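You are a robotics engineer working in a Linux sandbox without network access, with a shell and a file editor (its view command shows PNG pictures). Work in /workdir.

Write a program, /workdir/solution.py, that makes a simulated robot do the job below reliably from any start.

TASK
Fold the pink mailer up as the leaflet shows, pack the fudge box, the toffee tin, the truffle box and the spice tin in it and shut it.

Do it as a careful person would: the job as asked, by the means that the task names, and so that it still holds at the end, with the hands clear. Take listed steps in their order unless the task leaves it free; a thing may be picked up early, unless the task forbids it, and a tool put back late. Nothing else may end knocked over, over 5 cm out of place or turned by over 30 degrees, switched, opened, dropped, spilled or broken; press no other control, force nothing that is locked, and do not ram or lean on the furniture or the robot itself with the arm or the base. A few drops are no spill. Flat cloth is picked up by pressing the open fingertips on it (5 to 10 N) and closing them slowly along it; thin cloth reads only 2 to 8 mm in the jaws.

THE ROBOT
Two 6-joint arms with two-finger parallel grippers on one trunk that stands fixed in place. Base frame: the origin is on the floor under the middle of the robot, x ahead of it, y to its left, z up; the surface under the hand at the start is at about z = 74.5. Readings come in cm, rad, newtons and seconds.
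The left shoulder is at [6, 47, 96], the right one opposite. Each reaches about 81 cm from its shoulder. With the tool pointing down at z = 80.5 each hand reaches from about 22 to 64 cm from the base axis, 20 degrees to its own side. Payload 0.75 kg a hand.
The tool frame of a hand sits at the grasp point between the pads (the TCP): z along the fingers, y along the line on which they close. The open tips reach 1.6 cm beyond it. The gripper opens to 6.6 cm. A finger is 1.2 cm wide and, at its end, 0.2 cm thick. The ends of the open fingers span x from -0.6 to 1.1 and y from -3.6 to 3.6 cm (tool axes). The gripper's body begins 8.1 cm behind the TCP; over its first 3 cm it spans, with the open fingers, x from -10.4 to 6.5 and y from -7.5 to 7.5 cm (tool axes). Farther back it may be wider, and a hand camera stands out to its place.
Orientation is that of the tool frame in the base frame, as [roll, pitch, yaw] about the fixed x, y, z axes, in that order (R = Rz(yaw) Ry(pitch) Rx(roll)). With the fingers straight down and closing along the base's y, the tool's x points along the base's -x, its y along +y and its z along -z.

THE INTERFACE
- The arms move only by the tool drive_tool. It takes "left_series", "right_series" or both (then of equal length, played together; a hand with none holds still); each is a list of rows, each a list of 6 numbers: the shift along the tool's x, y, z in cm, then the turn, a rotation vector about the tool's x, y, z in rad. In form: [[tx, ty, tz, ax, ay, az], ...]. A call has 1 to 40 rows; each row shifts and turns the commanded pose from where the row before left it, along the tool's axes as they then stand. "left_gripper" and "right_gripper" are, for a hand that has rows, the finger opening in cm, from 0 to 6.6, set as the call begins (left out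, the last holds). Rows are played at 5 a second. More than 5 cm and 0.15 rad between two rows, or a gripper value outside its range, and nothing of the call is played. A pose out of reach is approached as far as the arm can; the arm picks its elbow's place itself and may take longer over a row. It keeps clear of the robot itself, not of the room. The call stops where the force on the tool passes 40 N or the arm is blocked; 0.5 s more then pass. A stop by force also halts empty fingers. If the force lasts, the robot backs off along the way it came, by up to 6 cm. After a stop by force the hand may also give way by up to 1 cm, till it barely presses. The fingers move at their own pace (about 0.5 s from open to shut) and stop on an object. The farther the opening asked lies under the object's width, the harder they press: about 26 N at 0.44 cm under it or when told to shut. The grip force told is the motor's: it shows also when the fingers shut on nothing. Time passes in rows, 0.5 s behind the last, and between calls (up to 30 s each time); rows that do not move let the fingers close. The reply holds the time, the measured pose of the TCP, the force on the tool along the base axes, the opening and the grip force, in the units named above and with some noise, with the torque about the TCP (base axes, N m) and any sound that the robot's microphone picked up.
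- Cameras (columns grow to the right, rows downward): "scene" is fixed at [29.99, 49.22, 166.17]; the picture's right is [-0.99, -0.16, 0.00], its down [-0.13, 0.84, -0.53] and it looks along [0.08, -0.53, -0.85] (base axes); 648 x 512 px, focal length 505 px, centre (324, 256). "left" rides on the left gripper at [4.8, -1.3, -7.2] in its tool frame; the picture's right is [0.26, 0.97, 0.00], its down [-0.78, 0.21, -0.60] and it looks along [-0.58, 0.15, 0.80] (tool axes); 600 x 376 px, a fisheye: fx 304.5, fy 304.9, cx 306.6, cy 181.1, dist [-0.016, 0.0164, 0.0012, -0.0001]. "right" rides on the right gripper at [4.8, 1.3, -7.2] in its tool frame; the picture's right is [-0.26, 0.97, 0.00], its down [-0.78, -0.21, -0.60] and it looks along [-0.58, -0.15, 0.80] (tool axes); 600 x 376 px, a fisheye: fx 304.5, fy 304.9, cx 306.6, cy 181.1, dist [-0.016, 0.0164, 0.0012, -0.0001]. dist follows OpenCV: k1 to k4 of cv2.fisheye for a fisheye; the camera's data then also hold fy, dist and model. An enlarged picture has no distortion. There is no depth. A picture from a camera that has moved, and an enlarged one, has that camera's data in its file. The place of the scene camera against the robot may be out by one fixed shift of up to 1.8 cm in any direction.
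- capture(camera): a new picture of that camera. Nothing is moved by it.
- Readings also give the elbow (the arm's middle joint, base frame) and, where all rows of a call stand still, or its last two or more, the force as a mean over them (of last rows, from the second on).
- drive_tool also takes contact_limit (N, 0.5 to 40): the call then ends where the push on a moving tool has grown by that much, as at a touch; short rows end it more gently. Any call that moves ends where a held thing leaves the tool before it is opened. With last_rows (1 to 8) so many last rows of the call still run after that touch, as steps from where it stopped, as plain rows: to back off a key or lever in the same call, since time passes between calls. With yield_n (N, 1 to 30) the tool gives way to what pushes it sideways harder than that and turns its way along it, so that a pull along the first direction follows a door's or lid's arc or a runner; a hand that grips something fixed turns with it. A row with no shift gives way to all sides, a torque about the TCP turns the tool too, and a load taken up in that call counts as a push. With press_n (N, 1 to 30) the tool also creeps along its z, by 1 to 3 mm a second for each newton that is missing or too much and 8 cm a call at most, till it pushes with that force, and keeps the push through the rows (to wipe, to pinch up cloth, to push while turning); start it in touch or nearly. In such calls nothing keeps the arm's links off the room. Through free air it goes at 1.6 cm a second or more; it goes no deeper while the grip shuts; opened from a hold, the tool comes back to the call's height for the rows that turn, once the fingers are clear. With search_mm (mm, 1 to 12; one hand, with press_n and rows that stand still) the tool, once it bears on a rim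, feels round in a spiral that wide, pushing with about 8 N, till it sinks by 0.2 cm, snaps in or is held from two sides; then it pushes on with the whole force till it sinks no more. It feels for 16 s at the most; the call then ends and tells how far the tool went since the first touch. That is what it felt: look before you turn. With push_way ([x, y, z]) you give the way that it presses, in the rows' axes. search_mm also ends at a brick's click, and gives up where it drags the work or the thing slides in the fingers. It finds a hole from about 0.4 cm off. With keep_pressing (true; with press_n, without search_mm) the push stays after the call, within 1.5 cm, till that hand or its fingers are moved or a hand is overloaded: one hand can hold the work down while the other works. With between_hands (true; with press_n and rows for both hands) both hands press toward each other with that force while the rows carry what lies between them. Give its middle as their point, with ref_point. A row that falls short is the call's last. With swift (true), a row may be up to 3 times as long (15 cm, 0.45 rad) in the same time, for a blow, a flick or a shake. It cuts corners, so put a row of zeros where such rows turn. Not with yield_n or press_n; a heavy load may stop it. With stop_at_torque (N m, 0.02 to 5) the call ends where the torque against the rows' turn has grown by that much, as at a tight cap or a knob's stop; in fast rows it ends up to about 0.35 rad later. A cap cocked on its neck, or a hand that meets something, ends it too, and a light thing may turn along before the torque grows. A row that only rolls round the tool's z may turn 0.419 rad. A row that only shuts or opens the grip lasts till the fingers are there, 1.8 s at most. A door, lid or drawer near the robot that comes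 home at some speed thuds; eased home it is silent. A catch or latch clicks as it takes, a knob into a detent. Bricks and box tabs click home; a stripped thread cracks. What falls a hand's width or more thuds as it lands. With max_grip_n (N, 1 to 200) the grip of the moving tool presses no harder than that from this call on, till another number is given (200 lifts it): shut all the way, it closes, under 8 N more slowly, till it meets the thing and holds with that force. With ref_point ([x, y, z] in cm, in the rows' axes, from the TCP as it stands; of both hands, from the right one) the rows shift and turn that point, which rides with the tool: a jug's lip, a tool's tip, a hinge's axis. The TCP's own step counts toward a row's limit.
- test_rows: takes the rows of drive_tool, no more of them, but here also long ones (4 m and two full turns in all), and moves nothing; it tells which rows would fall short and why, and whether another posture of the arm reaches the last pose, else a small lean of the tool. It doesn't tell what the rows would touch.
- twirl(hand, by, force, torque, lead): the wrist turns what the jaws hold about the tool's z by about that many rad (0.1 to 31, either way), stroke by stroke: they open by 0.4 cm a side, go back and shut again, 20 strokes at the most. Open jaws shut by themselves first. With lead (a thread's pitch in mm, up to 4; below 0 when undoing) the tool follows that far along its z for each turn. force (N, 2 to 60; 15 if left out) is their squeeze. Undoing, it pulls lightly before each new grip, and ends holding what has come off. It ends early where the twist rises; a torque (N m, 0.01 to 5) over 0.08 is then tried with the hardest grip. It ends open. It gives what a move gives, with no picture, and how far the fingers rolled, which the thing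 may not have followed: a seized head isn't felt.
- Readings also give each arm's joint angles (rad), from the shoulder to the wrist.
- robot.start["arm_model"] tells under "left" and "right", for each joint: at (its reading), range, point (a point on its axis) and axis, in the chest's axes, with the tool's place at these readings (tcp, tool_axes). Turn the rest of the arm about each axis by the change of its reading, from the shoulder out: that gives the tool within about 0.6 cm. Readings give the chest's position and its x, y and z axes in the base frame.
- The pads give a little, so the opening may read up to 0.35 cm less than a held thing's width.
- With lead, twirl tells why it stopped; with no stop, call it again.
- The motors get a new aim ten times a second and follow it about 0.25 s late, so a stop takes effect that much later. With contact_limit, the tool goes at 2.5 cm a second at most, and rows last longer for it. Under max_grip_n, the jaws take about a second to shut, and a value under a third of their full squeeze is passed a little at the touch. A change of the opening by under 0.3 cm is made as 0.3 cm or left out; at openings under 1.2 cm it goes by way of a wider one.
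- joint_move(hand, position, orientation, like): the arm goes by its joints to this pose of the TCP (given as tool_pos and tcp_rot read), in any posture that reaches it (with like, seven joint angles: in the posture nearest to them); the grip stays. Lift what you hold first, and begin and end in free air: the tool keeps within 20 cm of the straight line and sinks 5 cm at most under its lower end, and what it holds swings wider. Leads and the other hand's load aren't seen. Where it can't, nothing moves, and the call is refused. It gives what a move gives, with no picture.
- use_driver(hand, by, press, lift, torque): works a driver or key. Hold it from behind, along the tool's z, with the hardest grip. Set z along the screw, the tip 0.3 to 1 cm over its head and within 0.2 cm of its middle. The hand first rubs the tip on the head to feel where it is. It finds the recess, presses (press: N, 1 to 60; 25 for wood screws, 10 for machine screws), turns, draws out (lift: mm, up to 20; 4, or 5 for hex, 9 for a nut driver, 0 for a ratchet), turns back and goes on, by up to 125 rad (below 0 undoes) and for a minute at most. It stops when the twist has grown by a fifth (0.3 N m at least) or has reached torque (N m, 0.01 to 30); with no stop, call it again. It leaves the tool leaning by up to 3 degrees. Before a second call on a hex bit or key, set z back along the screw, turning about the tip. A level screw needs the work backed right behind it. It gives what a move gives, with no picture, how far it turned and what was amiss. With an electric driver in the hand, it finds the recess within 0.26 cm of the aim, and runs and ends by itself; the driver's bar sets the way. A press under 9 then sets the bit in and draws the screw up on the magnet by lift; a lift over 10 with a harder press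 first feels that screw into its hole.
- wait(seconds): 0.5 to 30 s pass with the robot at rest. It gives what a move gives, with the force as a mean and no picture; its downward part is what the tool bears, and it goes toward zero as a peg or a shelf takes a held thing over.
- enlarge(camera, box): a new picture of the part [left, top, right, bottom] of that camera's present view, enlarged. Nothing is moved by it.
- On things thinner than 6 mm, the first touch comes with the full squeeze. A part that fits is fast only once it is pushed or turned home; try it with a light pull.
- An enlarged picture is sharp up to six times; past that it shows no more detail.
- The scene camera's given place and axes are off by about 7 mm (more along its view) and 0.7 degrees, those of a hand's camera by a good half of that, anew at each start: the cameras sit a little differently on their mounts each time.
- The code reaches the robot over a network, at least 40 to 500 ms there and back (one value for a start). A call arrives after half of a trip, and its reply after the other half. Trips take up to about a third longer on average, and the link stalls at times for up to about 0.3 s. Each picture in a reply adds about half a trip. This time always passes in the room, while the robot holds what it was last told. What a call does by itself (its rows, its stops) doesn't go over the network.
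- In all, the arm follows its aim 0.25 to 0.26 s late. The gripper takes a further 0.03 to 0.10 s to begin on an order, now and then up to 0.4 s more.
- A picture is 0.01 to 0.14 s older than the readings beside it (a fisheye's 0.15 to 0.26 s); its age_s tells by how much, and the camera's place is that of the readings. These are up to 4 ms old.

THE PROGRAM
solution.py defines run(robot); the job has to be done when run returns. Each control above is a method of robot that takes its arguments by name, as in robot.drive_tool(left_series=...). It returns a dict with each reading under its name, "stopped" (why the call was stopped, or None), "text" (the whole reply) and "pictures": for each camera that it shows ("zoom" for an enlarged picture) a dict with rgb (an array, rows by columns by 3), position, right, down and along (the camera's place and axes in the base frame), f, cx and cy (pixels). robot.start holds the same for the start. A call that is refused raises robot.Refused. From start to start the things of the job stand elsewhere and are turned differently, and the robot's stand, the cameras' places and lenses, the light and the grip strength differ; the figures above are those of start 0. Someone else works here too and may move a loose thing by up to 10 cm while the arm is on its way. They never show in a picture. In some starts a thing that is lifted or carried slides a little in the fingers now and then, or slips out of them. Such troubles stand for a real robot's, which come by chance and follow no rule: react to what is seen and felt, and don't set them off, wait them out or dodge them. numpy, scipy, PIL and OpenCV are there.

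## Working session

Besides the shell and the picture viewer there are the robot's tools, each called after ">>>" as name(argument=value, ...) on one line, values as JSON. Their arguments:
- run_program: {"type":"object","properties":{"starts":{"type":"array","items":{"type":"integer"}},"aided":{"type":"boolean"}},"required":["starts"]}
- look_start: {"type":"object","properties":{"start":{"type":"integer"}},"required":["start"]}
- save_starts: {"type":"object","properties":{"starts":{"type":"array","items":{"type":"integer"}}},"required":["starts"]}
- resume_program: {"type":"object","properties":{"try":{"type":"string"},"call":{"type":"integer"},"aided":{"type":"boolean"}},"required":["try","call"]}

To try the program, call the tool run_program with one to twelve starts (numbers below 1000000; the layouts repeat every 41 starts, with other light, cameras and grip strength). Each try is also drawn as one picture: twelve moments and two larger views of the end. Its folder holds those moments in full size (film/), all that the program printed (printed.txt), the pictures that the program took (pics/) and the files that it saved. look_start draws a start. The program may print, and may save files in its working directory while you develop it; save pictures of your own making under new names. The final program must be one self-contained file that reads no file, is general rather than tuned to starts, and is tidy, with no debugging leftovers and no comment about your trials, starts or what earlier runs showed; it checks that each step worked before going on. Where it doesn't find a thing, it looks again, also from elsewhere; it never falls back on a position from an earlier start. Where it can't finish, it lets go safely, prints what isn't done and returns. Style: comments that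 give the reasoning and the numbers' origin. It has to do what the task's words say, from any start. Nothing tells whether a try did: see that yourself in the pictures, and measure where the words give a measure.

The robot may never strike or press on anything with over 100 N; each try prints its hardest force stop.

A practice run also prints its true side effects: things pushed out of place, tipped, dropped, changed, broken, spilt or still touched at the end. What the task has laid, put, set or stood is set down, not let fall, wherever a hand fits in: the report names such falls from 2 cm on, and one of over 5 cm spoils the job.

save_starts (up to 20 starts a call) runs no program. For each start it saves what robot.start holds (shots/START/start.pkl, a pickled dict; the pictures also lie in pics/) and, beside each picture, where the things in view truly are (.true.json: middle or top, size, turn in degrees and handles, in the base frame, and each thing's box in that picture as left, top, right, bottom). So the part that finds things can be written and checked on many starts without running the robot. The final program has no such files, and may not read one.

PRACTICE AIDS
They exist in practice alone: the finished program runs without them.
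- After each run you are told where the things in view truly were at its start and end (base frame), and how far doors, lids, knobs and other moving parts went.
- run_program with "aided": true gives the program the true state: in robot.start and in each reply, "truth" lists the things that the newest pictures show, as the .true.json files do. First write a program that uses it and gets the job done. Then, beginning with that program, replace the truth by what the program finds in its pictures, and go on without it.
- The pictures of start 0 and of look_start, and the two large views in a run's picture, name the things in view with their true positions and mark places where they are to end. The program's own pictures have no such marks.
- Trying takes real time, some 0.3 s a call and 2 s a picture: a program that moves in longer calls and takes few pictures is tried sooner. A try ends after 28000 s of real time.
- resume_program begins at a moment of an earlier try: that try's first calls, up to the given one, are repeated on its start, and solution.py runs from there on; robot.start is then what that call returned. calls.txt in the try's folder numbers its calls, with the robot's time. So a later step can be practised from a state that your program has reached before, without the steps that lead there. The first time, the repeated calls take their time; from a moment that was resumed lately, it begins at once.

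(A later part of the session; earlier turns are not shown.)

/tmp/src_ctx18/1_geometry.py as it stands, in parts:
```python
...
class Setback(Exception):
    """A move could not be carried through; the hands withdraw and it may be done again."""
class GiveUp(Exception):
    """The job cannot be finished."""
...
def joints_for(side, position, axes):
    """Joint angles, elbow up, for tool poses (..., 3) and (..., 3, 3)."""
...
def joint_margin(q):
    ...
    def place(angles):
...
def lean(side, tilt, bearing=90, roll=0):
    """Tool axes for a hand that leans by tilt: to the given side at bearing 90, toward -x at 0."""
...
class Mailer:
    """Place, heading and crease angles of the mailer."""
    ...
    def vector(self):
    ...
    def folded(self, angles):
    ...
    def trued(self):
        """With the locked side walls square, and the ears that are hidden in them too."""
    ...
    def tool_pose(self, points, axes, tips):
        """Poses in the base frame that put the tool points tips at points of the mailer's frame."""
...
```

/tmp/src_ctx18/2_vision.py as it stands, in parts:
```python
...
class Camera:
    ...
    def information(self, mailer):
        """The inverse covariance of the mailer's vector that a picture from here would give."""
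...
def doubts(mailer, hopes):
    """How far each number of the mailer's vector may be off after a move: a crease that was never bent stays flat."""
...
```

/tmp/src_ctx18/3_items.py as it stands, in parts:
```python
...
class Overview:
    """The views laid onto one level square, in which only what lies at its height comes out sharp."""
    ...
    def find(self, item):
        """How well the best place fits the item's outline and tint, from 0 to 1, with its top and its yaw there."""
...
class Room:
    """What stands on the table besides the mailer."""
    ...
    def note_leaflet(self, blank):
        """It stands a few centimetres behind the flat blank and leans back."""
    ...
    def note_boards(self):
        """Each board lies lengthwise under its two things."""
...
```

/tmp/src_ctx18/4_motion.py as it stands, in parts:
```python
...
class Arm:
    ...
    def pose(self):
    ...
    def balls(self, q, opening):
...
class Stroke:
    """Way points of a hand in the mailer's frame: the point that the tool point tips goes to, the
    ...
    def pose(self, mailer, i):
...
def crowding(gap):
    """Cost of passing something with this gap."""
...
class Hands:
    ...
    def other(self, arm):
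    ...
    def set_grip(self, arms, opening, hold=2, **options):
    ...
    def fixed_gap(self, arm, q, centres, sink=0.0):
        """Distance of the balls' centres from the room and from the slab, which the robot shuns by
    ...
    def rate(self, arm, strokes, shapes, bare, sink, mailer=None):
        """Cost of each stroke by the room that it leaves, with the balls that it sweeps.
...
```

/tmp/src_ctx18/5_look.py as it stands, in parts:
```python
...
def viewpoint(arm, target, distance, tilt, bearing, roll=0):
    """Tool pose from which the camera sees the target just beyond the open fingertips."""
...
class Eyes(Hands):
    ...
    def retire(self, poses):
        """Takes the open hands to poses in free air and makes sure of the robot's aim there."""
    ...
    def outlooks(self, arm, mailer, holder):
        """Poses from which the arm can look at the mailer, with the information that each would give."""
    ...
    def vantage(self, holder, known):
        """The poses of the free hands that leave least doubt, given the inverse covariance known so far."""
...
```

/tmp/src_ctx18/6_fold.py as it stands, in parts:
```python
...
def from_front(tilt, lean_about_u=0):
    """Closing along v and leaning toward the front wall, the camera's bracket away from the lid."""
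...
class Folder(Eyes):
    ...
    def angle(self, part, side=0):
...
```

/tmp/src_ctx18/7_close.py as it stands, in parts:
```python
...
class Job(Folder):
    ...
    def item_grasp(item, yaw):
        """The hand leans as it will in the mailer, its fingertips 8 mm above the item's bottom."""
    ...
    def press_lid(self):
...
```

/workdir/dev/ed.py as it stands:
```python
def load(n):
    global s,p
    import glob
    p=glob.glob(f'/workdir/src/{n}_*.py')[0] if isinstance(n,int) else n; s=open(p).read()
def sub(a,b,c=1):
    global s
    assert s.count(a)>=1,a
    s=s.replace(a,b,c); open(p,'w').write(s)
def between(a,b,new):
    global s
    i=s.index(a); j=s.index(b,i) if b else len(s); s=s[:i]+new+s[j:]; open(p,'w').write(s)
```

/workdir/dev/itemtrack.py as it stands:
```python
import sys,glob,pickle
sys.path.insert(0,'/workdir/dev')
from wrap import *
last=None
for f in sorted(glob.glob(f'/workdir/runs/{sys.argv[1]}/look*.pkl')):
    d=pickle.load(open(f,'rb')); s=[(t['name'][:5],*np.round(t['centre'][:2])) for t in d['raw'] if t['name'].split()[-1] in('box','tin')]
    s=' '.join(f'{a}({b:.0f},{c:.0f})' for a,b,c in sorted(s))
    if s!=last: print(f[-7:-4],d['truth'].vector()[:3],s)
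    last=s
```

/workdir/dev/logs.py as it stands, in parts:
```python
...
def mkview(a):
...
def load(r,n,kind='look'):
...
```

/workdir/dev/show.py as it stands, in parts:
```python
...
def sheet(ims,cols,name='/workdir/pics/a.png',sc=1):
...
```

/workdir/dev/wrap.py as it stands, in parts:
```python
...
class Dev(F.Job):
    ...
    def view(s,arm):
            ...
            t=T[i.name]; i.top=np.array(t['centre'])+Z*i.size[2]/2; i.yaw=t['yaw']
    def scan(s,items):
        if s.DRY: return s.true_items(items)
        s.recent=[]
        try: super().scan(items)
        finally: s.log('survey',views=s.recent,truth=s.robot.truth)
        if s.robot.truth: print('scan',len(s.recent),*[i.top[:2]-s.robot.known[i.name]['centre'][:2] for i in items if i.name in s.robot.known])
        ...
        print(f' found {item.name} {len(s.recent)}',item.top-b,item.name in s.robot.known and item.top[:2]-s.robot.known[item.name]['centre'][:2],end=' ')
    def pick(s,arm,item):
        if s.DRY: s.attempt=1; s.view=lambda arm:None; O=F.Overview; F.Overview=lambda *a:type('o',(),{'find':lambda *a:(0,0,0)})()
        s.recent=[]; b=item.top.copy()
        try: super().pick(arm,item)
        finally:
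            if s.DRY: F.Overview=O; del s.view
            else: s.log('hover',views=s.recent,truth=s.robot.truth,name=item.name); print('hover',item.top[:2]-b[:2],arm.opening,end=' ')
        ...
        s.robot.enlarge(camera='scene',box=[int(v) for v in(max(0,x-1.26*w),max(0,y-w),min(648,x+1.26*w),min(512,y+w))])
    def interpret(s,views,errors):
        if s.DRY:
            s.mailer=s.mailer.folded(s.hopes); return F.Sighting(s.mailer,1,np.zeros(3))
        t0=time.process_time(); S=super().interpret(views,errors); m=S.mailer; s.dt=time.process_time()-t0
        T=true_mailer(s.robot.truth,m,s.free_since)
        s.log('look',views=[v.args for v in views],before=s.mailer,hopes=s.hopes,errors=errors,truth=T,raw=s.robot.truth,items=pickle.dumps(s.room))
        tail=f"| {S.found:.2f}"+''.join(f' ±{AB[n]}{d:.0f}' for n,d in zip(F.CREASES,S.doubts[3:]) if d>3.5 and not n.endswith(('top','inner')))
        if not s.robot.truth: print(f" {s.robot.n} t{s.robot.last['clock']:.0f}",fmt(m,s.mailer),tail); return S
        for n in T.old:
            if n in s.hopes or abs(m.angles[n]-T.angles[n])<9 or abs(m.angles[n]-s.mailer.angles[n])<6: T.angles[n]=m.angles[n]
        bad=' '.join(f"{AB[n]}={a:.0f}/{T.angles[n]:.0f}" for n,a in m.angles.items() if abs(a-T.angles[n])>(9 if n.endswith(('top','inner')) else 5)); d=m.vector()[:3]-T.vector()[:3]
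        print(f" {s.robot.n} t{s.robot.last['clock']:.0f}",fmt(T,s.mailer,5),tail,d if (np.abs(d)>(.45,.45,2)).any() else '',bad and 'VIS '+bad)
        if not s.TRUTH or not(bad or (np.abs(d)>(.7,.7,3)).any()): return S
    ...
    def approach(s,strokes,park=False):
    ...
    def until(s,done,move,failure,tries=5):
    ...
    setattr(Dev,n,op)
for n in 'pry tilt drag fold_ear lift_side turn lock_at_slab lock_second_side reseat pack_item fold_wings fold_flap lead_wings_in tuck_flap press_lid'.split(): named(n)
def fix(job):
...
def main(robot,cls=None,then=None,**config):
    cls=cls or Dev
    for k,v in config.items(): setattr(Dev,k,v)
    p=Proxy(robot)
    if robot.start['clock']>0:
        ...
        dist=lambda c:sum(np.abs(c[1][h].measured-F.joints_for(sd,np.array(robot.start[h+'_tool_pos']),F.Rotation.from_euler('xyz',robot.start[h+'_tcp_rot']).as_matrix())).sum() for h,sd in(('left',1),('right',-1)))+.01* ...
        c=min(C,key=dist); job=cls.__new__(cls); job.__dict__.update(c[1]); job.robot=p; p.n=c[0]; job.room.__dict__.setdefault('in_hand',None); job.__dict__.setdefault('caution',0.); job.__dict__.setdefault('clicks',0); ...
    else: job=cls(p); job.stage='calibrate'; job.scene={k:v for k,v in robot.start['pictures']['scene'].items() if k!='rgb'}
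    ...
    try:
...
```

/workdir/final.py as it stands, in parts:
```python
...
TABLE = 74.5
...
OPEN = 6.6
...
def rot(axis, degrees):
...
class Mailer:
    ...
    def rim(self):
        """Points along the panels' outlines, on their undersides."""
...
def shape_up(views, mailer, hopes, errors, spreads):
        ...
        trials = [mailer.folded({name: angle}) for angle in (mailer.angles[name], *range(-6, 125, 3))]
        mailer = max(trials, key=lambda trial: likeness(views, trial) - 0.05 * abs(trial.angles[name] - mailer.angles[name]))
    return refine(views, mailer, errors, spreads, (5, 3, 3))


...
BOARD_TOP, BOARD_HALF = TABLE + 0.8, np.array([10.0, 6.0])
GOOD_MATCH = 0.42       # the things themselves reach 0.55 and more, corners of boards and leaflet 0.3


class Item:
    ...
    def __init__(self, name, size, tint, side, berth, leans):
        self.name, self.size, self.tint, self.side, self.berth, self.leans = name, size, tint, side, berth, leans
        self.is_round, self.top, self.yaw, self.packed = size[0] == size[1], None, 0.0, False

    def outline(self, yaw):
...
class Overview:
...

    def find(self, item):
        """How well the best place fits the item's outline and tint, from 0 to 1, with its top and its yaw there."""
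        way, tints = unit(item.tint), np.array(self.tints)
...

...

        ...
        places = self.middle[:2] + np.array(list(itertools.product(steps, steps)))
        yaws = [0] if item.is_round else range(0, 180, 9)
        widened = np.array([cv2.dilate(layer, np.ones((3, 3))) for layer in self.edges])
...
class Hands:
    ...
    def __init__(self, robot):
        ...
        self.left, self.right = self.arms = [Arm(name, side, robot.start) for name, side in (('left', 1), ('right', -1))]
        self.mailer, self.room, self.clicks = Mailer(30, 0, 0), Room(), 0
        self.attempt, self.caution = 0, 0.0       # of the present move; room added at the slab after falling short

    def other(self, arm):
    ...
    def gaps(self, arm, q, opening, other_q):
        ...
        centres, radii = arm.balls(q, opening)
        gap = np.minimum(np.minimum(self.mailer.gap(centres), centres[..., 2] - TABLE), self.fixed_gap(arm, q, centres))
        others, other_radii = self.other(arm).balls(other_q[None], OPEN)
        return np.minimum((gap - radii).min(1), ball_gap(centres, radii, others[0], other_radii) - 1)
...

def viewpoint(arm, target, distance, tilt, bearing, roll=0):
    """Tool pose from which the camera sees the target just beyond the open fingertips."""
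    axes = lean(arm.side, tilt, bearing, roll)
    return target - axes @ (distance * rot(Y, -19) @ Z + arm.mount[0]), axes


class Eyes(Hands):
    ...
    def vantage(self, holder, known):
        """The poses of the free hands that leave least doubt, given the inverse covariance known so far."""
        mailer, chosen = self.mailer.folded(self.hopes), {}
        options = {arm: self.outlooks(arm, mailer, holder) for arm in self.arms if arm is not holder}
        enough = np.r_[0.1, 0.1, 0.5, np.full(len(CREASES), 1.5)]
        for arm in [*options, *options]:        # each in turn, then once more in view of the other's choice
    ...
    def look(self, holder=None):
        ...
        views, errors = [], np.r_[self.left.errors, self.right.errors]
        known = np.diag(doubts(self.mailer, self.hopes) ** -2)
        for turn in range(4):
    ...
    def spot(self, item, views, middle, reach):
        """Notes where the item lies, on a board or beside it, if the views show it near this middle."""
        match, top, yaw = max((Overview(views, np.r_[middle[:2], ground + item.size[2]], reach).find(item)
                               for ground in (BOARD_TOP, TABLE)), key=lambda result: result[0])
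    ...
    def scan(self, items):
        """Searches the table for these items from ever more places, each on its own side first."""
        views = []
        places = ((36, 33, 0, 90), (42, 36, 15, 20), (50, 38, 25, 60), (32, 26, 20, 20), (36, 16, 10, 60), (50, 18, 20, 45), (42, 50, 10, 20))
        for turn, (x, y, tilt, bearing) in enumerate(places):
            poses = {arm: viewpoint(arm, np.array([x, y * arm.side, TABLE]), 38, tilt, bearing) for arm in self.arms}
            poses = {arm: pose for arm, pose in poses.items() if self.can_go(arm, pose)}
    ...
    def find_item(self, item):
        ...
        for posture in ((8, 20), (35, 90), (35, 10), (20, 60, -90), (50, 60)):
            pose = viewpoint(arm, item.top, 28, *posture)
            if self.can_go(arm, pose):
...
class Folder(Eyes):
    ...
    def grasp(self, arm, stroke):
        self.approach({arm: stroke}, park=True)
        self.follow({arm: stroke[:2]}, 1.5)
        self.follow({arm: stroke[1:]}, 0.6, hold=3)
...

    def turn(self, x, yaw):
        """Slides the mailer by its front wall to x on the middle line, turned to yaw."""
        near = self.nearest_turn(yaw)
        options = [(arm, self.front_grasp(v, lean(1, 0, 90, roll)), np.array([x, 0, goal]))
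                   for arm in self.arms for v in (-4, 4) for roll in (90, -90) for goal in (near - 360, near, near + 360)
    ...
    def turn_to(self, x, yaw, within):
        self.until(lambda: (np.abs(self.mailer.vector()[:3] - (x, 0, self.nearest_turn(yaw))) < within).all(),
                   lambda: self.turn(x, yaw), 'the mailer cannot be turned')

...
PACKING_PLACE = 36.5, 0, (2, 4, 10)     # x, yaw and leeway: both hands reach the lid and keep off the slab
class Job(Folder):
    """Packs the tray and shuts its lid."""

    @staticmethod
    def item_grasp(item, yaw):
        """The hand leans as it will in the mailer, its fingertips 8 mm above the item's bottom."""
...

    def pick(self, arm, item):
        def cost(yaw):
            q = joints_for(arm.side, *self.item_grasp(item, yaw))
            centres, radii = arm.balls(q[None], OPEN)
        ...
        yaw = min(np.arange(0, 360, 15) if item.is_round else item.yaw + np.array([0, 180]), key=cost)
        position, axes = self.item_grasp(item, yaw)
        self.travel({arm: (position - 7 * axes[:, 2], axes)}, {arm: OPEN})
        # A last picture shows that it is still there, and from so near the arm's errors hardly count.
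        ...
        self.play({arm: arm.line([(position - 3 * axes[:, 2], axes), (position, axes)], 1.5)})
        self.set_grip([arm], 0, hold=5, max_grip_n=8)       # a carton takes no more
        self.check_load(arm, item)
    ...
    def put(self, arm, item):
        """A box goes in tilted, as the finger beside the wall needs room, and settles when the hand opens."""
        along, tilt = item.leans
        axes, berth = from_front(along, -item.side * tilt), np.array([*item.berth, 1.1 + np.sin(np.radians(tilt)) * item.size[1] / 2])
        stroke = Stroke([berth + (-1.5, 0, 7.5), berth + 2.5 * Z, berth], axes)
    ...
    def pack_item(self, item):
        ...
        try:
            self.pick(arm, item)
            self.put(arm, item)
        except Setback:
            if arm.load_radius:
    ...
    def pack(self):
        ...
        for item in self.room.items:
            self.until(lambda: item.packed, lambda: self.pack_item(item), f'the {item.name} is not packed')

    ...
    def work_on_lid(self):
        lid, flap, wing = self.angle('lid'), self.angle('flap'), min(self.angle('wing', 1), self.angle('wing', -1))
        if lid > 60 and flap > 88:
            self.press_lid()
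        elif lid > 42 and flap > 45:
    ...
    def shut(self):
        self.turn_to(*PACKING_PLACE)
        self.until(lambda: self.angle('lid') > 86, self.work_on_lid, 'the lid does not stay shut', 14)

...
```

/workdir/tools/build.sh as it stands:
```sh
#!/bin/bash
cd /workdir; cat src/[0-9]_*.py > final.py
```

```bash
cd /workdir; cat > /tmp/w/e.py <<'EOF'
from ed import *
load(4)
sub("""        self.mailer, self.room, self.clicks = Mailer(30, 0, 0), Room(), 0
""","""        self.mailer, self.room, self.clicks = Mailer(30, 0, 0), Room(), 0
        self.likely = None                        # between a move and the look at it, what the mailer may have become
""")
sub("""        gap = np.minimum(np.minimum(self.mailer.gap(centres), centres[..., 2] - TABLE), self.fixed_gap(arm, q, centres))
""","""        card = [mailer.gap(centres) for mailer in (self.mailer, self.likely) if mailer]
        gap = np.min([*card, centres[..., 2] - TABLE, self.fixed_gap(arm, q, centres)], axis=0)
""")
load(5)
sub('''def viewpoint(arm, target, distance, tilt, bearing, roll=0):
    """Tool pose from which the camera sees the target just beyond the open fingertips."""
    axes = lean(arm.side, tilt, bearing, roll)
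    return target - axes @ (distance * rot(Y, -19) @ Z + arm.mount[0]), axes
''','''def viewpoint(arm, target, distance, tilt, bearing, roll=0, aim=19):
    """Tool pose from which the camera sees the target at aim off the fingers' line: 19 degrees is just beyond their tips."""
    axes = lean(arm.side, tilt, bearing, roll)
    return target - axes @ (distance * rot(Y, -aim) @ Z + arm.mount[0]), axes
''')
sub("""        mailer, chosen = self.mailer.folded(self.hopes), {}
        options = {arm: self.outlooks(arm, mailer, holder) for arm in self.arms if arm is not holder}
""","""        options, chosen = {arm: self.outlooks(arm, self.likely, holder) for arm in self.arms if arm is not holder}, {}
""")
between("        known = np.diag(doubts(self.mailer, self.hopes) ** -2)","    def interpret(","""        known, self.likely = np.diag(doubts(self.mailer, self.hopes) ** -2), self.mailer.folded(self.hopes)
        for turn in range(5):
            poses = self.vantage(holder, known)
            try:
                self.retire(poses)
            except Setback:
                pass
            new = [self.view(arm) for arm in poses]
            known = known + sum(view.information(self.likely) for view in new)
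            views = views[-2:] + new
            sighting = self.interpret(views, errors)
            if sighting.found > 0.3:
                self.likely = sighting.mailer.trued()
            if sighting.found > 0.4 and (sighting.doubts.max() < 4 or turn):
                self.mailer, self.likely, self.hopes = self.likely, None, {}
                return
        raise GiveUp('the mailer cannot be made out')

""")
between("        match, top, yaw = max((Overview(views","    def scan(","""        taken = [other.top for other in self.room.items if other is not item and other.top is not None and not other.packed]
        match, top, yaw = max((Overview(views, np.r_[middle[:2], ground + item.size[2]], reach).find(item, taken)
                               for ground in (BOARD_TOP, TABLE)), key=lambda result: result[0])
        if match < GOOD_MATCH + item.is_pale * PALE_DOUBT / len(views):
            return False
        item.top, item.yaw = np.r_[top[:2], self.room.ground(top) + item.size[2]], yaw
        return True

""")
sub("""        views = []
        places = ((36""","""        views, items = [], sorted(items, key=lambda item: item.is_pale)
        places = ((36""")
sub("TABLE]), 38, tilt, bearing) for","TABLE]), 38, tilt, bearing, aim=24) for")
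sub("pose = viewpoint(arm, item.top, 28, *posture)","pose = viewpoint(arm, item.top, 30, *posture, aim=24)")
load(3)
sub("""GOOD_MATCH = 0.42       # the things themselves reach 0.55 and more, corners of boards and leaflet 0.3
""","""GOOD_MATCH = 0.42       # the things themselves reach 0.55 and more, corners of boards and leaflet 0.3
PALE_DOUBT = 0.3        # a pale box is much like the end of a board, the more so in few views
""")
sub("""        self.is_round, self.top, self.yaw, self.packed = size[0] == size[1], None, 0.0, False
""","""        self.is_round, self.is_pale = size[0] == size[1], max(tint) < 0
        self.top, self.yaw, self.packed = None, 0.0, False
""")
sub('''    def find(self, item):
        """How well the best place fits the item's outline and tint, from 0 to 1, with its top and its yaw there."""''','''    def find(self, item, taken=()):
        """How well the best free place fits the item's outline and tint, from 0 to 1, with its top and its yaw there."""''')
sub("""        yaws = [0] if""","""        for top in taken:
            places = places[np.linalg.norm(places - top[:2], axis=1) > 4]
        yaws = [0] if""")
load(2)
sub("""        mailer = max(trials, key""","""        if name == 'lid':       # a flap that is tucked in turns with it, its rim sliding down the front wall
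            trials += [mailer.folded({'lid': angle, 'flap': 158 - 0.76 * angle}) for angle in range(62, 93, 3)]
        mailer = max(trials, key""")
load(6)
sub('''    def turn(self, x, yaw):
        """Slides the mailer by its front wall to x on the middle line, turned to yaw."""''','''    def turn(self, x, y, yaw):
        """Slides the mailer by its front wall to this place."""''')
sub("np.array([x, 0, goal]))","np.array([x, y, goal]))")
sub("self.turn(x, yaw)","self.turn(x, 0, yaw)")
load(7)
between("    def pick(self","        position, axes = self.item_grasp(item, yaw)\n        self.travel",'''    def pick_plan(self, arm, item, mailer):
        """The cost of the best grasp of the item, its yaw, and the room that it leaves beside this mailer."""
        plans = []
        for yaw in np.arange(0, 360, 15) if item.is_round else item.yaw + np.array([0, 180]):
            position, axes = self.item_grasp(item, yaw)
            q = joints_for(arm.side, position + [0 * Z, -7 * axes[:, 2], 7 * Z], np.array([axes] * 3))
            centres, radii = arm.balls(q, OPEN)
            card, fixed = ((gap - radii).min() for gap in (mailer.gap(centres), self.fixed_gap(arm, q, centres)))
            margin = joint_margin(q).min()
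            plans.append((crowding(np.array([card, fixed, 12 * margin])).sum() + 20 * (margin < 0) + 0.05 * np.abs(q[0] - arm.q).sum(), yaw, card))
        return min(plans)

    def make_room(self, arm, item):
        """Slides the mailer away from a thing that lies so close that the hand would knock the lid."""
        def cost(place):
            there = Mailer(*place, self.mailer.angles)
            return (self.pick_plan(arm, item, there)[0] + crowding(self.room.gap(there.rim()).min())
                    + np.abs(place - (PACKING_PLACE[0], 0, 0)) @ (0.03, 0.02, 0))

        self.turn(*min(np.array(list(itertools.product((33.5, 36.5), range(-9, 10, 3), [0]))), key=cost))

    def pick(self, arm, item, yaw):
''')
sub("""        try:
            self.pick(arm, item)
""","""        try:
            _, yaw, room = self.pick_plan(arm, item, self.mailer)
            if room < 1.5 and self.attempt < 4:
                return self.make_room(arm, item)
            self.pick(arm, item, yaw)
""")
sub("f'the {item.name} is not packed')","f'the {item.name} is not packed', 8)")
sub("""        if lid > 60 and flap > 88:
            self.press_lid()""","""        self.is_pressed = lid > 60 and flap > 80
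        if self.is_pressed:
            self.press_lid()""")
sub("self.until(lambda: self.angle('lid') > 86, self.work_on_lid","self.until(lambda: self.is_pressed and self.angle('lid') > 86, self.work_on_lid")
sub('''    """Packs the tray and shuts its lid."""
''','''    """Packs the tray and shuts its lid."""

    is_pressed = False
''')
load('/workdir/dev/wrap.py')
sub("def pick(s,arm,item):","def pick(s,arm,item,yaw):")
sub("super().pick(arm,item)","super().pick(arm,item,yaw)")
sub("job.__dict__.setdefault('clicks',0);","job.__dict__.setdefault('clicks',0); job.likely=None; [i.__dict__.setdefault('is_pale',max(i.tint)<0) for i in job.room.items];")
sub("reseat pack_item","reseat make_room pack_item")
EOF
tools/py /tmp/w/e.py; tools/build.sh; tools/py dev/logs.py 139_start12 0.5 377 366; tools/py dev/logs.py 139_start3 0.5 373 383 386 393; for s in 1 3 7 10 12; do tools/py dev/itemtrack.py 139_start$s; done; python3 -c "
import json;print(json.load(open('shots/7/pics/000_scene.true.json')))" | cut -c1-600
```

```text
377 [35.3,-0.9,4] front=90 back=92 lid=75 flap=114 LO=89 LT=91 LI=90 LB=91 LF=90 LW=89 RO=92 RT=89 RI=90 RB=90 RF=89 RW=98 0.59 | truth [35.4,-1.2,5] front=90 back=91 lid=75 flap=101 LO=90 LT=88 LI=91 LB=90 LF=90 LW=88 RO=90 RT=91 RI=88 RB=90 RF=90 RW=88
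366 [35.1,-0.9,2] front=93 back=91 lid=44 flap=60 LO=90 LT=91 LI=92 LB=92 LF=90 LW=87 RO=89 RT=90 RI=89 RB=90 RF=91 RW=99 0.59 | truth [35.1,-1.5,2] front=90 back=90~ lid=42 flap=61 LO=90 LT=88 LI=91 LB=90 LF=90~ LW=87 RO=90~ RT=91 RI=88 RB=90 RF=90 RW=87
373 [33.6,-0.1,-6] front=92 back=92 lid=50 flap=59 LO=91 LT=90 LI=91 LB=89 LF=92 LW=89 RO=88 RT=90 RI=89 RB=90 RF=91 RW=84 0.6 | truth [33.9,-0.5,-6] front=90 back=91~ lid=51 flap=60 LO=90 LT=90 LI=90 LB=90 LF=90~ LW=88 RO=90 RT=92 RI=87~ RB=90 RF=90 RW=88
383 [33.7,0.1,1] front=89 back=90 lid=85 flap=95 LO=89 LT=90 LI=90 LB=90 LF=90 LW=88 RO=89 RT=92 RI=92 RB=91 RF=91 RW=84 0.65 | truth [34.2,-0.1,1] front=90 back=91 lid=83 flap=96 LO=90 LT=90 LI=90 LB=90 LF=90 LW=89 RO=90 RT=92 RI=87 RB=90 RF=90 RW=89
386 [33.7,0.1,1] front=89 back=90 lid=85 flap=91 LO=89 LT=90 LI=90 LB=90 LF=90 LW=88 RO=89 RT=93 RI=92 RB=91 RF=92 RW=87 0.66 | truth [34.2,-0.1,1] front=90 back=91 lid=83 flap=96 LO=90 LT=90 LI=90 LB=90 LF=90 LW=89 RO=90 RT=92 RI=87 RB=90 RF=90 RW=89
393 [34.0,-0.0,1] front=89 back=92 lid=88 flap=90 LO=88 LT=90 LI=89 LB=93 LF=90 LW=89 RO=95 RT=90 RI=90 RB=89 RF=90 RW=78 0.61 | truth [34.2,-0.1,1] front=90 back=91 lid=92 flap=88 LO=90 LT=90 LI=90 LB=90~ LF=90~ LW=89 RO=90 RT=92 RI=87 RB=90 RF=90 RW=89
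043 [ 23.7 -10.  -19. ] fudge(41,28) spice(34,-39) toffe(32,31) truff(43,-39)
047 [ 35.3   2.2 -16. ] fudge(58,47) spice(55,-32) toffe(54,39) truff(48,-37)
290 [36.9  0.3  0. ] fudge(36,6) spice(55,-32) toffe(54,39) truff(48,-37)
309 [36.9  0.4  0. ] fudge(36,6) spice(55,-32) toffe(40,0) truff(48,-37)
327 [36.9  0.4  0. ] fudge(36,6) spice(55,-32) toffe(40,0) truff(37,-5)
345 [36.9  0.4  0. ] fudge(36,6) spice(35,0) toffe(40,0) truff(37,-5)
354 [37.2  0.   2. ] fudge(37,6) spice(35,-0) toffe(40,0) truff(37,-6)
367 [37.6 -0.2  3. ] fudge(37,6) spice(36,-1) toffe(41,-0) truff(38,-6)
373 [33.9 -0.5 -6. ] fudge(34,5) spice(32,-1) toffe(37,-1) truff(33,-6)
383 [34.2 -0.1  1. ] fudge(34,6) spice(32,-0) toffe(37,-0) truff(34,-6)
051 [ 28.  -13.8   5. ] fudge(50,16) spice(43,-48) toffe(53,25) truff(35,-45)
044 [27.  -6.7  1. ] fudge(43,27) spice(27,-47) toffe(37,33) truff(25,-38)
277 [ 36.5   0.3 360. ] fudge(43,27) spice(27,-47) toffe(37,32) truff(25,-38)
045 [26.   0.1  2. ] fudge(28,47) spice(27,-33) toffe(28,38) truff(36,-31)
266 [36.5  0.3  0. ] fudge(26,45) spice(27,-33) toffe(28,38) truff(36,-31)
284 [36.5  0.2  1. ] fudge(36,6) spice(27,-33) toffe(28,38) truff(36,-31)
302 [36.5  0.2  1. ] fudge(36,6) spice(27,-33) toffe(39,0) truff(36,-31)
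320 [36.5  0.2  1. ] fudge(36,6) spice(27,-33) toffe(39,0) truff(37,-5)
338 [36.5  0.2  1. ] fudge(36,6) spice(36,-0) toffe(40,0) truff(37,-6)
347 [36.7 -0.1  3. ] fudge(36,5) spice(36,-0) toffe(40,0) truff(37,-6)
360 [37.1 -0.3  3. ] fudge(37,5) spice(36,-1) toffe(40,-0) truff(38,-6)
366 [35.1 -1.5  2. ] fudge(35,4) spice(34,-2) toffe(38,-1) truff(36,-7)
377 [35.4 -1.2  5. ] fudge(35,4) spice(34,-2) toffe(39,-1) truff(36,-7)
{'time_s': 0.0, 'things': [{'name': 'pink mailer', 'centre': [27.9, -13.7, 74.6], 'size': [18.6, 11.3, 0.3], 'yaw': -85.0, 'tilt': 0, 'foot_top_z': [74.5, 74.8], 'box': [347, 234, 427, 310]}, {'name': 'fudge box', 'centre': [49.9, 16.1, 76.3], 'size': [6.2, 4.0, 2.0], 'yaw': -15.0, 'tilt': 0, 'foot_top_z': [75.3, 77.3], 'box': [155, 367, 218, 415]}, {'name': 'pink mailer inside', 'top': [28.3, -13.7, 74.8], 'size': [14.2, 8.6], 'yaw': -85.0}, {'name': 'toffee tin', 'centre': [52.9, 24.6, 76.3], 'size': [4.6, 4.6, 2.0], 'yaw': -26.0, 'tilt': 0, 'foot_top_z': [75.3, 77.3], 'box': [114, 423, 158,
```

```bash
cd /workdir; ls runs/139_start12/*.pkl | xargs -n1 basename | grep -v look | tr '\n' ' '; cat > /tmp/w/a.py <<'EOF'
import sys; sys.path.insert(0,'/workdir/dev')
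from logs import *
import glob
ims=[]
for f in sorted(glob.glob('/workdir/runs/139_start12/item2[57]*.pkl')+glob.glob('/workdir/runs/139_start12/hover2[57]*.pkl'),key=lambda f:f[-7:]):
    d=pickle.load(open(f,'rb')); V=[mkview(a) for a in d['views']]; t=[t for t in d['truth'] if t['name']=='fudge box'][0]
    print(f[-12:],t['centre'],t['yaw'],t['n'],V[-1].arm.pose()[0],np.degrees(V[-1].arm.q)); ims+=[V[-1].rgb[...,::-1]]
sheet(ims[:4],2,sc=0.8)
EOF
tools/py /tmp/w/a.py; sed -n 254,266p runs/139_start12/calls.txt
```

```text
cal019.pkl hover258.pkl hover276.pkl hover294.pkl hover312.pkl hover330.pkl item254.pkl item271.pkl item289.pkl item307.pkl item325.pkl survey025.pkl /item254.pkl [28.1, 47.3, 76.3] -178.0 254 [24.1 59.7 91.8] [ 53.7   1.1 125.9 -20.8  84.2  61.9]
hover258.pkl [26.2, 45.5, 76.2] -178.0 258 [31.8 47.2 83.9] [  1.3  12.4 123.5  -1.2  65.6   2. ]
/item271.pkl [26.2, 45.1, 76.3] -174.0 271 [24.1 59.2 92. ] [ 53.1   0.1 126.5 -21.2  84.3  61.5]
hover276.pkl [26.0, 44.8, 83.1] -175.0 276 [29.5 45.4 84.1] [ -1.5   8.9 128.4  -3.3  64.3  -4. ]
254 666.7 s capture
255 669.6 s drive_tool
256 670.1 s capture
257 672.4 s drive_tool
258 679.3 s drive_tool
259 680.7 s drive_tool
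260 682.6 s drive_tool
261 684.0 s drive_tool
262 686.0 s drive_tool
263 695.6 s drive_tool
264 696.7 s drive_tool
265 697.2 s capture
266 697.9 s capture
```

View /workdir/pics/a.png

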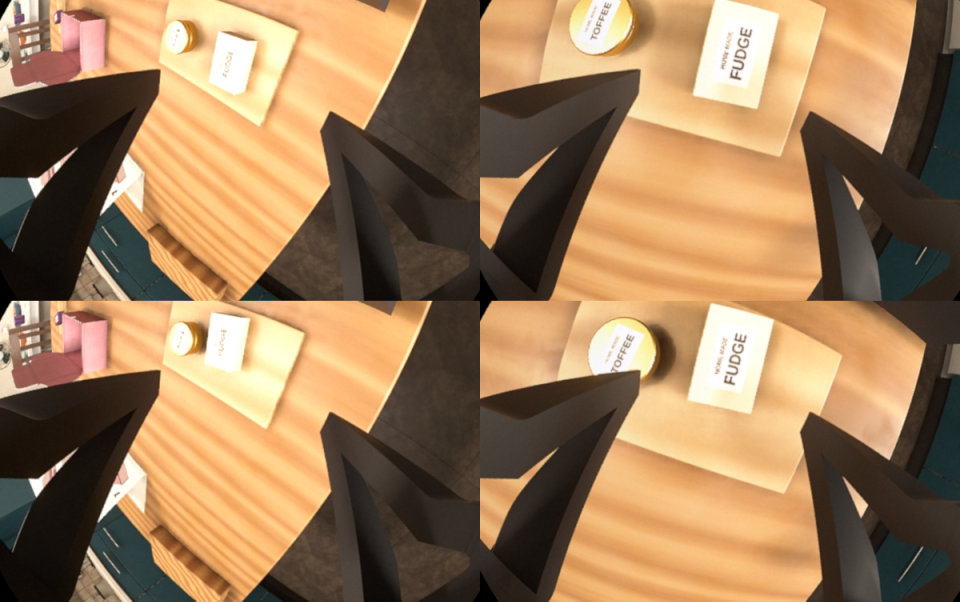

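```bash
cd /workdir; cat > /tmp/w/e.py <<'EOF'
from ed import *
load(7)
sub("""        self.set_grip([arm], 0, hold=5, max_grip_n=8)""","""        if arm.pose()[0][2] > position[2] + 0.7:
            raise Setback(f'a finger has landed on the {item.name}')
        self.set_grip([arm], 0, hold=5, max_grip_n=8)""")
EOF
tools/py /tmp/w/e.py; tools/build.sh; cat tools/dry.py | head -60; cat > /tmp/w/a.py <<'EOF'
import sys,json,glob; sys.path.insert(0,'/workdir/dev')
from wrap import *
class R: pass
for k in range(20):
    r=R(); r.start=pickle.load(open(f'/workdir/shots/{k}/start.pkl','rb')); T={}
    for f in glob.glob(f'/workdir/shots/{k}/pics/*.true.json'): T.update({t['name']:t for t in json.load(open(f))['things']})
    j=F.Job(r)
    if any(i.name not in T for i in j.room.items): print(k,'missing'); continue
    for i in j.room.items: t=T[i.name]; i.top=np.array(t['centre'])+Z*i.size[2]/2; i.yaw=t['yaw']
    j.room.note_boards(); t=T['pink mailer']; j.room.note_leaflet(Mailer(*t['centre'][:2],t['yaw']+90))
    A={n:90. for n in F.CREASES if not n.endswith(('wing','lid','flap'))}; j.mailer=Mailer(36.5,0,0,A); out=f'{k} '
    def turn(x,y,yaw): j.mailer=Mailer(x,y,yaw,A)
    j.turn=turn
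    for i in j.room.items:
        arm=j.arms[int(i.top[1]<0)]; j.room.in_hand=i; c,yaw,room=j.pick_plan(arm,i,j.mailer); out+=f'| {i.name[:3]}{i.top[:2].round()} c{c:.1f} r{room:.1f} '
        if room<1.5:
            j.make_room(arm,i); c,yaw,room=j.pick_plan(arm,i,j.mailer); out+=f'-> {j.mailer.origin[:2]} c{c:.1f} r{room:.1f} '
        i.packed=True
    print(out)
j.room=F.Room()
for x in (33.5,36.5):
  for y in range(-9,10,3):
    j.mailer=Mailer(x,y,0,A); out=f'{x} {y}: '
    for i in j.room.items:
      for arm in j.arms:
        along,tilt=i.leans; axes,berth=F.from_front(along,-i.side*tilt),np.array([*i.berth,1.6]); st=F.Stroke([berth+(-1.5,0,7.5),berth+2.5*Z,berth],axes)
        q=F.joints_for(arm.side,*j.mailer.tool_pose(st.points,st.axes,st.tips)); c,rad=arm.balls(q,4)
        out+=f"{i.name[:3]}{arm.name[0]} {F.joint_margin(q).min():.2f}/{(j.fixed_gap(arm,q,c)-rad).min():.0f}  "
    print(out)
EOF
tools/py /tmp/w/a.py
```

```text
import sys,json,glob,pickle,time; from wrap import *
class Mock:
    Refused=ZeroDivisionError
    def __init__(s,k):
        s.start=pickle.load(open(f'/workdir/shots/{k}/start.pkl','rb')); T={}
        for f in glob.glob(f'/workdir/shots/{k}/pics/*.true.json'):
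            d=json.load(open(f)); d=d if isinstance(d,list) else d.get('things',d)
            for t in d: T[t['name']]=t
        s.start['truth']=list(T.values()); s.mailer=true_mailer(s.start['truth'],Mailer(0,0,0)); s.clock=0
        s.pose={h:(np.array(s.start[h+'_tool_pos']),F.Rotation.from_euler('xyz',s.start[h+'_tcp_rot']).as_matrix()) for h in('left','right')}; s.g=dict(left=6.6,right=6.6); s.job=None
    def reply(s):
        r=dict(clock=round(s.clock,1),stopped=None,text='')
        for h,(p,R) in s.pose.items(): r[h+'_wrist_force']=[0,0,0]; r[h+'_joint angles']=np.insert(F.joints_for(1 if h=='left' else -1,p,R)*([-1,1,1,-1,1,-1] if h=='left' else 1),2,0); r[h+'_tool_pos']=p; r[h+'_tcp_rot']=F.Rotation.from_matrix(R).as_euler('xyz'); r[h+'_opening']=max(s.g[h],s.width[h])
        return r
    width=dict(left=.25,right=.25)
    def drive_tool(s,**k):
        for h in s.pose:
            for row in k.get(h+'_series',[]):
                assert np.linalg.norm(row[:3])<5 and np.linalg.norm(row[3:])<.15
                p,R=s.pose[h]; s.pose[h]=(p+R@row[:3],R@F.matrix_of(row[3:])); n=len(k[h+'_series'])
            s.g[h]=k.get(h+'_gripper',s.g[h])
        s.clock+=n*.2+.8; return s.reply()
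    def joint_move(s,**k): return s.reply()
class D(Dev):
    def check_load(s,arm,item): pass
for k in sys.argv[1:]:
    t=time.time(); print('==',k); main(Mock(int(k)),D,DRY=True,VERBOSE=2.5,STOP=os.environ.get("STOP")); print(f' cpu {time.time()-t:.0f}')
0 | fud[56. 31.] c0.5 r20.7 | tof[47. 33.] c0.5 r20.5 | tru[ 57. -51.] c0.5 r40.5 | spi[ 50. -46.] c0.4 r31.7 
1 | fud[41. 28.] c0.5 r12.3 | tof[32. 31.] c0.5 r6.4 | tru[ 43. -39.] c0.5 r25.0 | spi[ 34. -39.] c0.4 r21.6 
2 | fud[55. 22.] c0.5 r11.3 | tof[46. 22.] c0.5 r8.6 | tru[ 48. -41.] c0.4 r27.4 | spi[ 43. -49.] c0.4 r31.9 
3 | fud[58. 47.] c0.5 r32.9 | tof[54. 39.] c0.5 r30.4 | tru[ 48. -37.] c0.5 r23.0 | spi[ 55. -32.] c0.4 r17.9 
4 | fud[42. 30.] c0.5 r14.7 | tof[50. 30.] c0.5 r19.2 | tru[ 49. -49.] c0.5 r29.8 | spi[ 45. -41.] c0.4 r24.7 
5 | fud[42. 40.] c0.5 r17.5 | tof[36. 34.] c0.5 r10.9 | tru[ 34. -46.] c0.5 r27.1 | spi[ 34. -37.] c0.4 r18.8 
6 | fud[45. 30.] c0.5 r5.0 | tof[54. 32.] c0.5 r22.9 | tru[ 54. -45.] c0.5 r31.8 | spi[ 49. -38.] c0.4 r22.6 
7 | fud[50. 16.] c3.0 r-1.1 -> [36.5 -9. ] c0.6 r5.7 | tof[53. 25.] c0.5 r24.2 | tru[ 35. -45.] c0.5 r5.7 | spi[ 43. -48.] c0.4 r23.6 
8 | fud[48. 28.] c0.4 r13.2 | tof[45. 37.] c0.5 r23.5 | tru[ 53. -41.] c0.5 r29.9 | spi[ 44. -44.] c0.4 r29.4 
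9 | fud[41. 34.] c0.5 r10.6 | tof[36. 27.] c0.5 r6.1 | tru[ 51. -48.] c0.4 r37.9 | spi[ 42. -50.] c0.4 r34.7 
10 | fud[43. 27.] c0.4 r10.6 | tof[37. 33.] c0.4 r10.8 | tru[ 25. -38.] c0.5 r19.7 | spi[ 27. -47.] c0.5 r31.4 
11 | fud[38. 32.] c0.6 r17.5 | tof[30. 29.] c0.5 r6.6 | tru[ 55. -33.] c0.5 r21.8 | spi[ 48. -39.] c0.4 r23.1 
12 | fud[28. 47.] c0.5 r30.4 | tof[28. 38.] c0.5 r17.3 | tru[ 36. -31.] c0.5 r16.0 | spi[ 27. -33.] c0.4 r16.6 
13 | fud[42. 39.] c0.5 r25.4 | tof[51. 38.] c0.5 r28.2 | tru[ 36. -30.] c0.5 r15.8 | spi[ 27. -31.] c0.4 r14.8 
14 | fud[33. 38.] c0.5 r22.7 | tof[38. 31.] c0.4 r8.2 | tru[ 33. -41.] c0.5 r15.7 | spi[ 39. -48.] c0.4 r33.8 
15 | fud[31. 34.] c0.5 r12.6 | tof[27. 26.] c0.5 r6.3 | tru[ 42. -46.] c0.4 r32.7 | spi[ 34. -50.] c0.4 r36.2 
16 | fud[50. 43.] c0.4 r26.1 | tof[48. 34.] c0.5 r22.5 | tru[ 52. -31.] c0.8 r13.6 | spi[ 49. -23.] c0.4 r7.2 
17 | fud[45. 36.] c0.5 r6.7 | tof[36. 35.] c0.5 r12.8 | tru[ 39. -28.] c0.4 r7.5 | spi[ 36. -36.] c0.4 r17.8 
18 | fud[36. 30.] c0.5 r10.1 | tof[35. 39.] c0.5 r17.0 | tru[ 50. -41.] c0.5 r16.3 | spi[ 42. -37.] c0.4 r20.6 
19 | fud[41. 45.] c0.4 r32.0 | tof[50. 42.] c0.5 r33.0 | tru[ 44. -34.] c0.4 r11.5 | spi[ 40. -26.] c0.4 r6.9 
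33.5 -9: fudl -0.01/0  fudr 0.25/0  tofl 0.04/0  tofr 0.54/0  trul 0.08/0  trur 0.60/0  spil 0.01/4  spir 0.63/4  
33.5 -6: fudl 0.17/0  fudr 0.31/0  tofl 0.19/0  tofr 0.53/0  trul 0.22/0  trur 0.53/0  spil 0.20/4  spir 0.57/4  
33.5 -3: fudl 0.29/0  fudr 0.38/0  tofl 0.30/0  tofr 0.46/0  trul 0.33/0  trur 0.46/0  spil 0.32/4  spir 0.50/4  
33.5 0: fudl 0.38/0  fudr 0.42/0  tofl 0.39/0  tofr 0.39/0  trul 0.41/0  trur 0.38/0  spil 0.41/4  spir 0.41/4  
33.5 3: fudl 0.46/0  fudr 0.33/0  tofl 0.46/0  tofr 0.30/0  trul 0.39/0  trur 0.29/0  spil 0.50/4  spir 0.32/4  
33.5 6: fudl 0.53/0  fudr 0.23/0  tofl 0.53/0  tofr 0.19/0  trul 0.31/0  trur 0.18/0  spil 0.57/4  spir 0.20/4  
33.5 9: fudl 0.59/0  fudr 0.08/0  tofl 0.54/0  tofr 0.04/0  trul 0.25/0  trur 0.00/0  spil 0.63/4  spir 0.01/4  
36.5 -9: fudl -0.17/3  fudr 0.25/3  tofl -0.04/3  tofr 0.53/3  trul -0.00/3  trur 0.56/3  spil -0.15/5  spir 0.59/5  
36.5 -6: fudl 0.12/3  fudr 0.32/3  tofl 0.15/3  tofr 0.50/3  trul 0.17/3  trur 0.50/3  spil 0.14/5  spir 0.53/5  
36.5 -3: fudl 0.25/3  fudr 0.40/3  tofl 0.26/3  tofr 0.43/3  trul 0.29/3  trur 0.43/3  spil 0.27/5  spir 0.46/5  
36.5 0: fudl 0.34/3  fudr 0.38/3  tofl 0.35/3  tofr 0.35/3  trul 0.38/3  trur 0.35/3  spil 0.37/5  spir 0.37/5  
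36.5 3: fudl 0.43/3  fudr 0.29/3  tofl 0.43/3  tofr 0.26/3  trul 0.40/3  trur 0.25/3  spil 0.46/5  spir 0.27/5  
36.5 6: fudl 0.50/3  fudr 0.18/3  tofl 0.50/3  tofr 0.15/3  trul 0.32/3  trur 0.12/3  spil 0.53/5  spir 0.14/5  
36.5 9: fudl 0.56/3  fudr 0.00/3  tofl 0.53/3  tofr -0.04/3  trul 0.25/3  trur -0.17/3  spil 0.59/5  spir -0.15/5  
```

```bash
cd /workdir; cat > /tmp/w/e.py <<'EOF'
from ed import *
load(7)
between("    def pick_plan(self","    def pick(self",'''    def pick_plan(self, arm, item, mailer):
        """The cost and the yaw of the grasp that leaves most room beside this mailer."""
        plans = []
        for yaw in np.arange(0, 360, 15) if item.is_round else item.yaw + np.array([0, 180]):
            position, axes = self.item_grasp(item, yaw)
            q = joints_for(arm.side, position + [0 * Z, -7 * axes[:, 2], 7 * Z], np.array([axes] * 3))
            centres, radii = arm.balls(q, OPEN)
            room = np.array([(mailer.gap(centres) - radii).min() - 1.5, (self.fixed_gap(arm, q, centres) - radii).min(), 12 * joint_margin(q).min()])
            plans.append((crowding(room).sum() + 20 * (room[2] < 0) + 0.05 * np.abs(q[0] - arm.q).sum(), yaw))
        return min(plans)

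    @staticmethod
    def put_stroke(item):
        """A box goes in tilted, as the finger beside the wall needs room, and settles when the hand opens."""
        along, tilt = item.leans
        berth = np.array([*item.berth, 1.1 + np.sin(np.radians(tilt)) * item.size[1] / 2])
        return Stroke([berth + (-1.5, 0, 7.5), berth + 2.5 * Z, berth], from_front(along, -item.side * tilt))

    def better_place(self, arm, item):
        """Where to slide the mailer if the hand would knock its lid at the item, or could not reach into it; else None."""
        def cost(place):
            there = Mailer(*place, self.mailer.angles)
            return (self.pick_plan(arm, item, there)[0] + self.rate(arm, [self.put_stroke(item)], [{}] * 3, 99, 0, there)[0][0]
                    + crowding(self.room.gap(there.rim()).min()))

        now = cost(self.mailer.vector()[:3])
        if now > 1.8 and self.attempt < 4:
            place = min(np.array(list(itertools.product((34, 37), range(-6, 7, 3), (-20, 0, 20)))), key=cost)
            return place if cost(place) < now - 0.7 else None

''')
between('''        """A box goes in tilted, as the finger beside the wall needs room, and settles when the hand opens."""
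        along, tilt = item.leans
        axes, berth''',"        self.approach({arm: stroke}, park=True)\n        self.check_load","        stroke = self.put_stroke(item)\n")
sub("""            _, yaw, room = self.pick_plan(arm, item, self.mailer)
            if room < 1.5 and self.attempt < 4:
                return self.make_room(arm, item)
            self.pick(arm, item, yaw)
""","""            place = self.better_place(arm, item)
            if place is not None:
                return self.turn(*place)
            self.pick(arm, item)
""")
sub("""    def pick(self, arm, item, yaw):
""","""    def pick(self, arm, item):
        yaw = self.pick_plan(arm, item, self.mailer)[1]
""")
load('/workdir/dev/wrap.py')
sub("def pick(s,arm,item,yaw):","def pick(s,arm,item):")
sub("super().pick(arm,item,yaw)","super().pick(arm,item)")
sub("reseat make_room pack_item","reseat pack_item")
load('/tmp/w/a.py')
between("        arm=j.arms[int(i.top[1]<0)]","        i.packed=True","""        arm=j.arms[int(i.top[1]<0)]; j.room.in_hand=i
        if len(sys.argv)>1: i.top[:2]+=np.random.uniform(-7,7,2)
        c=lambda:f"{j.pick_plan(arm,i,j.mailer)[0]:.1f}+{j.rate(arm,[j.put_stroke(i)],[{}]*3,99,0)[0][0]:.1f}+{F.crowding(j.room.gap(j.mailer.rim()).min()):.1f} "
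        out+=f'| {i.name[:3]}{i.top[:2].round()} '+c(); p=j.better_place(arm,i)
        if p is not None: turn(*p); out+=f'-> {p} '+c()
""")
between("j.room=F.Room()",None,"")
EOF
tools/py /tmp/w/e.py; tools/build.sh; tools/py /tmp/w/a.py | sed -n 6,9p; tools/py /tmp/w/a.py 1
```

```text
5 | fud[42. 40.] 0.5+0.1+0.0 | tof[36. 34.] 0.5+0.1+0.0 | tru[ 34. -46.] 0.5+0.1+0.0 | spi[ 34. -37.] 0.4+0.0+0.0 
6 | fud[45. 30.] 0.5+0.1+0.0 | tof[54. 32.] 0.5+0.1+0.0 | tru[ 54. -45.] 0.5+0.1+0.0 | spi[ 49. -38.] 0.4+0.0+0.0 
7 | fud[50. 16.] 9.0+0.1+0.1 -> [ 37  -6 -20] 0.7+0.1+0.0 | tof[53. 25.] 0.5+0.1+0.0 | tru[ 35. -45.] 0.5+0.1+0.0 | spi[ 43. -48.] 0.4+0.0+0.0 
8 | fud[48. 28.] 0.4+0.1+0.0 | tof[45. 37.] 0.5+0.1+0.0 | tru[ 53. -41.] 0.5+0.1+0.0 | spi[ 44. -44.] 0.4+0.0+0.0 
0 | fud[59. 29.] 0.5+0.1+0.0 | tof[44. 39.] 0.4+0.1+0.0 | tru[ 57. -48.] 0.6+0.1+0.0 | spi[ 49. -51.] 0.4+0.0+0.0 
1 | fud[35. 28.] 1.7+0.1+0.0 | tof[39. 26.] 0.5+0.1+0.0 | tru[ 37. -41.] 1.4+0.1+0.0 | spi[ 38. -34.] 0.4+0.0+0.0 
2 | fud[57. 18.] 0.5+0.1+0.0 | tof[42. 15.] 1.4+0.1+0.0 | tru[ 41. -35.] 0.2+0.1+0.0 | spi[ 40. -56.] 0.3+0.0+0.0 
3 | fud[53. 46.] 0.7+0.1+0.0 | tof[60. 33.] 0.5+0.1+0.0 | tru[ 50. -40.] 0.5+0.1+0.0 | spi[ 51. -38.] 0.4+0.0+0.0 
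4 | fud[44. 27.] 1.0+0.1+0.0 | tof[55. 26.] 0.5+0.1+0.0 | tru[ 48. -50.] 0.4+0.1+0.0 | spi[ 46. -41.] 0.4+0.0+0.0 
5 | fud[42. 35.] 0.4+0.1+0.0 | tof[39. 30.] 0.5+0.1+0.0 | tru[ 30. -40.] 0.9+0.1+0.0 | spi[ 39. -32.] 0.3+0.0+0.0 
6 | fud[38. 37.] 0.3+0.1+0.0 | tof[56. 33.] 0.5+0.1+0.0 | tru[ 52. -48.] 0.5+0.1+0.0 | spi[ 54. -36.] 0.4+0.0+0.0 
7 | fud[48. 20.] 3.4+0.1+0.1 -> [ 37  -3 -20] 0.8+0.1+0.0 | tof[51. 27.] 0.5+0.1+0.0 | tru[ 36. -43.] 0.5+0.1+0.0 | spi[ 44. -42.] 0.4+0.0+0.0 
8 | fud[50. 25.] 0.5+0.1+0.0 | tof[51. 32.] 0.5+0.1+0.0 | tru[ 51. -34.] 0.5+0.1+0.0 | spi[ 39. -43.] 0.4+0.0+0.0 
9 | fud[41. 30.] 0.9+0.1+0.0 | tof[42. 34.] 0.5+0.1+0.0 | tru[ 53. -44.] 0.4+0.1+0.0 | spi[ 47. -54.] 0.4+0.0+0.0 
10 | fud[44. 30.] 0.4+0.1+0.0 | tof[30. 37.] 0.4+0.1+0.0 | tru[ 31. -35.] 0.4+0.1+0.0 | spi[ 22. -52.] 0.5+0.0+0.0 
11 | fud[40. 38.] 0.5+0.1+0.0 | tof[28. 24.] 0.5+0.1+0.0 | tru[ 48. -27.] 0.3+0.1+0.0 | spi[ 53. -35.] 0.4+0.0+0.0 
12 | fud[32. 52.] 0.5+0.1+0.0 | tof[34. 37.] 0.4+0.1+0.0 | tru[ 37. -34.] 0.5+0.1+0.0 | spi[ 24. -32.] 0.5+0.0+0.0 
13 | fud[45. 36.] 0.9+0.1+0.0 | tof[45. 41.] 0.5+0.1+0.0 | tru[ 31. -34.] 0.9+0.1+0.0 | spi[ 30. -35.] 0.5+0.0+0.0 
14 | fud[28. 40.] 0.5+0.1+0.0 | tof[39. 36.] 0.5+0.1+0.0 | tru[ 30. -40.] 0.5+0.1+0.0 | spi[ 41. -53.] 0.4+0.0+0.0 
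15 | fud[25. 37.] 0.5+0.1+0.0 | tof[22. 28.] 0.5+0.1+0.0 | tru[ 46. -42.] 0.4+0.1+0.0 | spi[ 29. -51.] 0.5+0.0+0.0 
16 | fud[53. 42.] 0.5+0.1+0.0 | tof[49. 29.] 0.5+0.1+0.0 | tru[ 49. -31.] 0.6+0.1+0.0 | spi[ 51. -29.] 0.4+0.0+0.0 
17 | fud[40. 30.] 0.6+0.1+0.0 | tof[42. 28.] 0.5+0.1+0.0 | tru[ 39. -25.] 0.4+0.1+0.0 | spi[ 42. -39.] 0.4+0.0+0.0 
18 | fud[32. 26.] 0.5+0.1+0.0 | tof[28. 34.] 0.5+0.1+0.0 | tru[ 49. -38.] 0.5+0.1+0.0 | spi[ 42. -34.] 0.4+0.0+0.0 
19 | fud[48. 45.] 1.0+0.1+0.0 | tof[57. 47.] 0.5+0.1+0.0 | tru[ 49. -39.] 0.5+0.1+0.0 | spi[ 44. -23.] 0.4+0.0+0.0 
```

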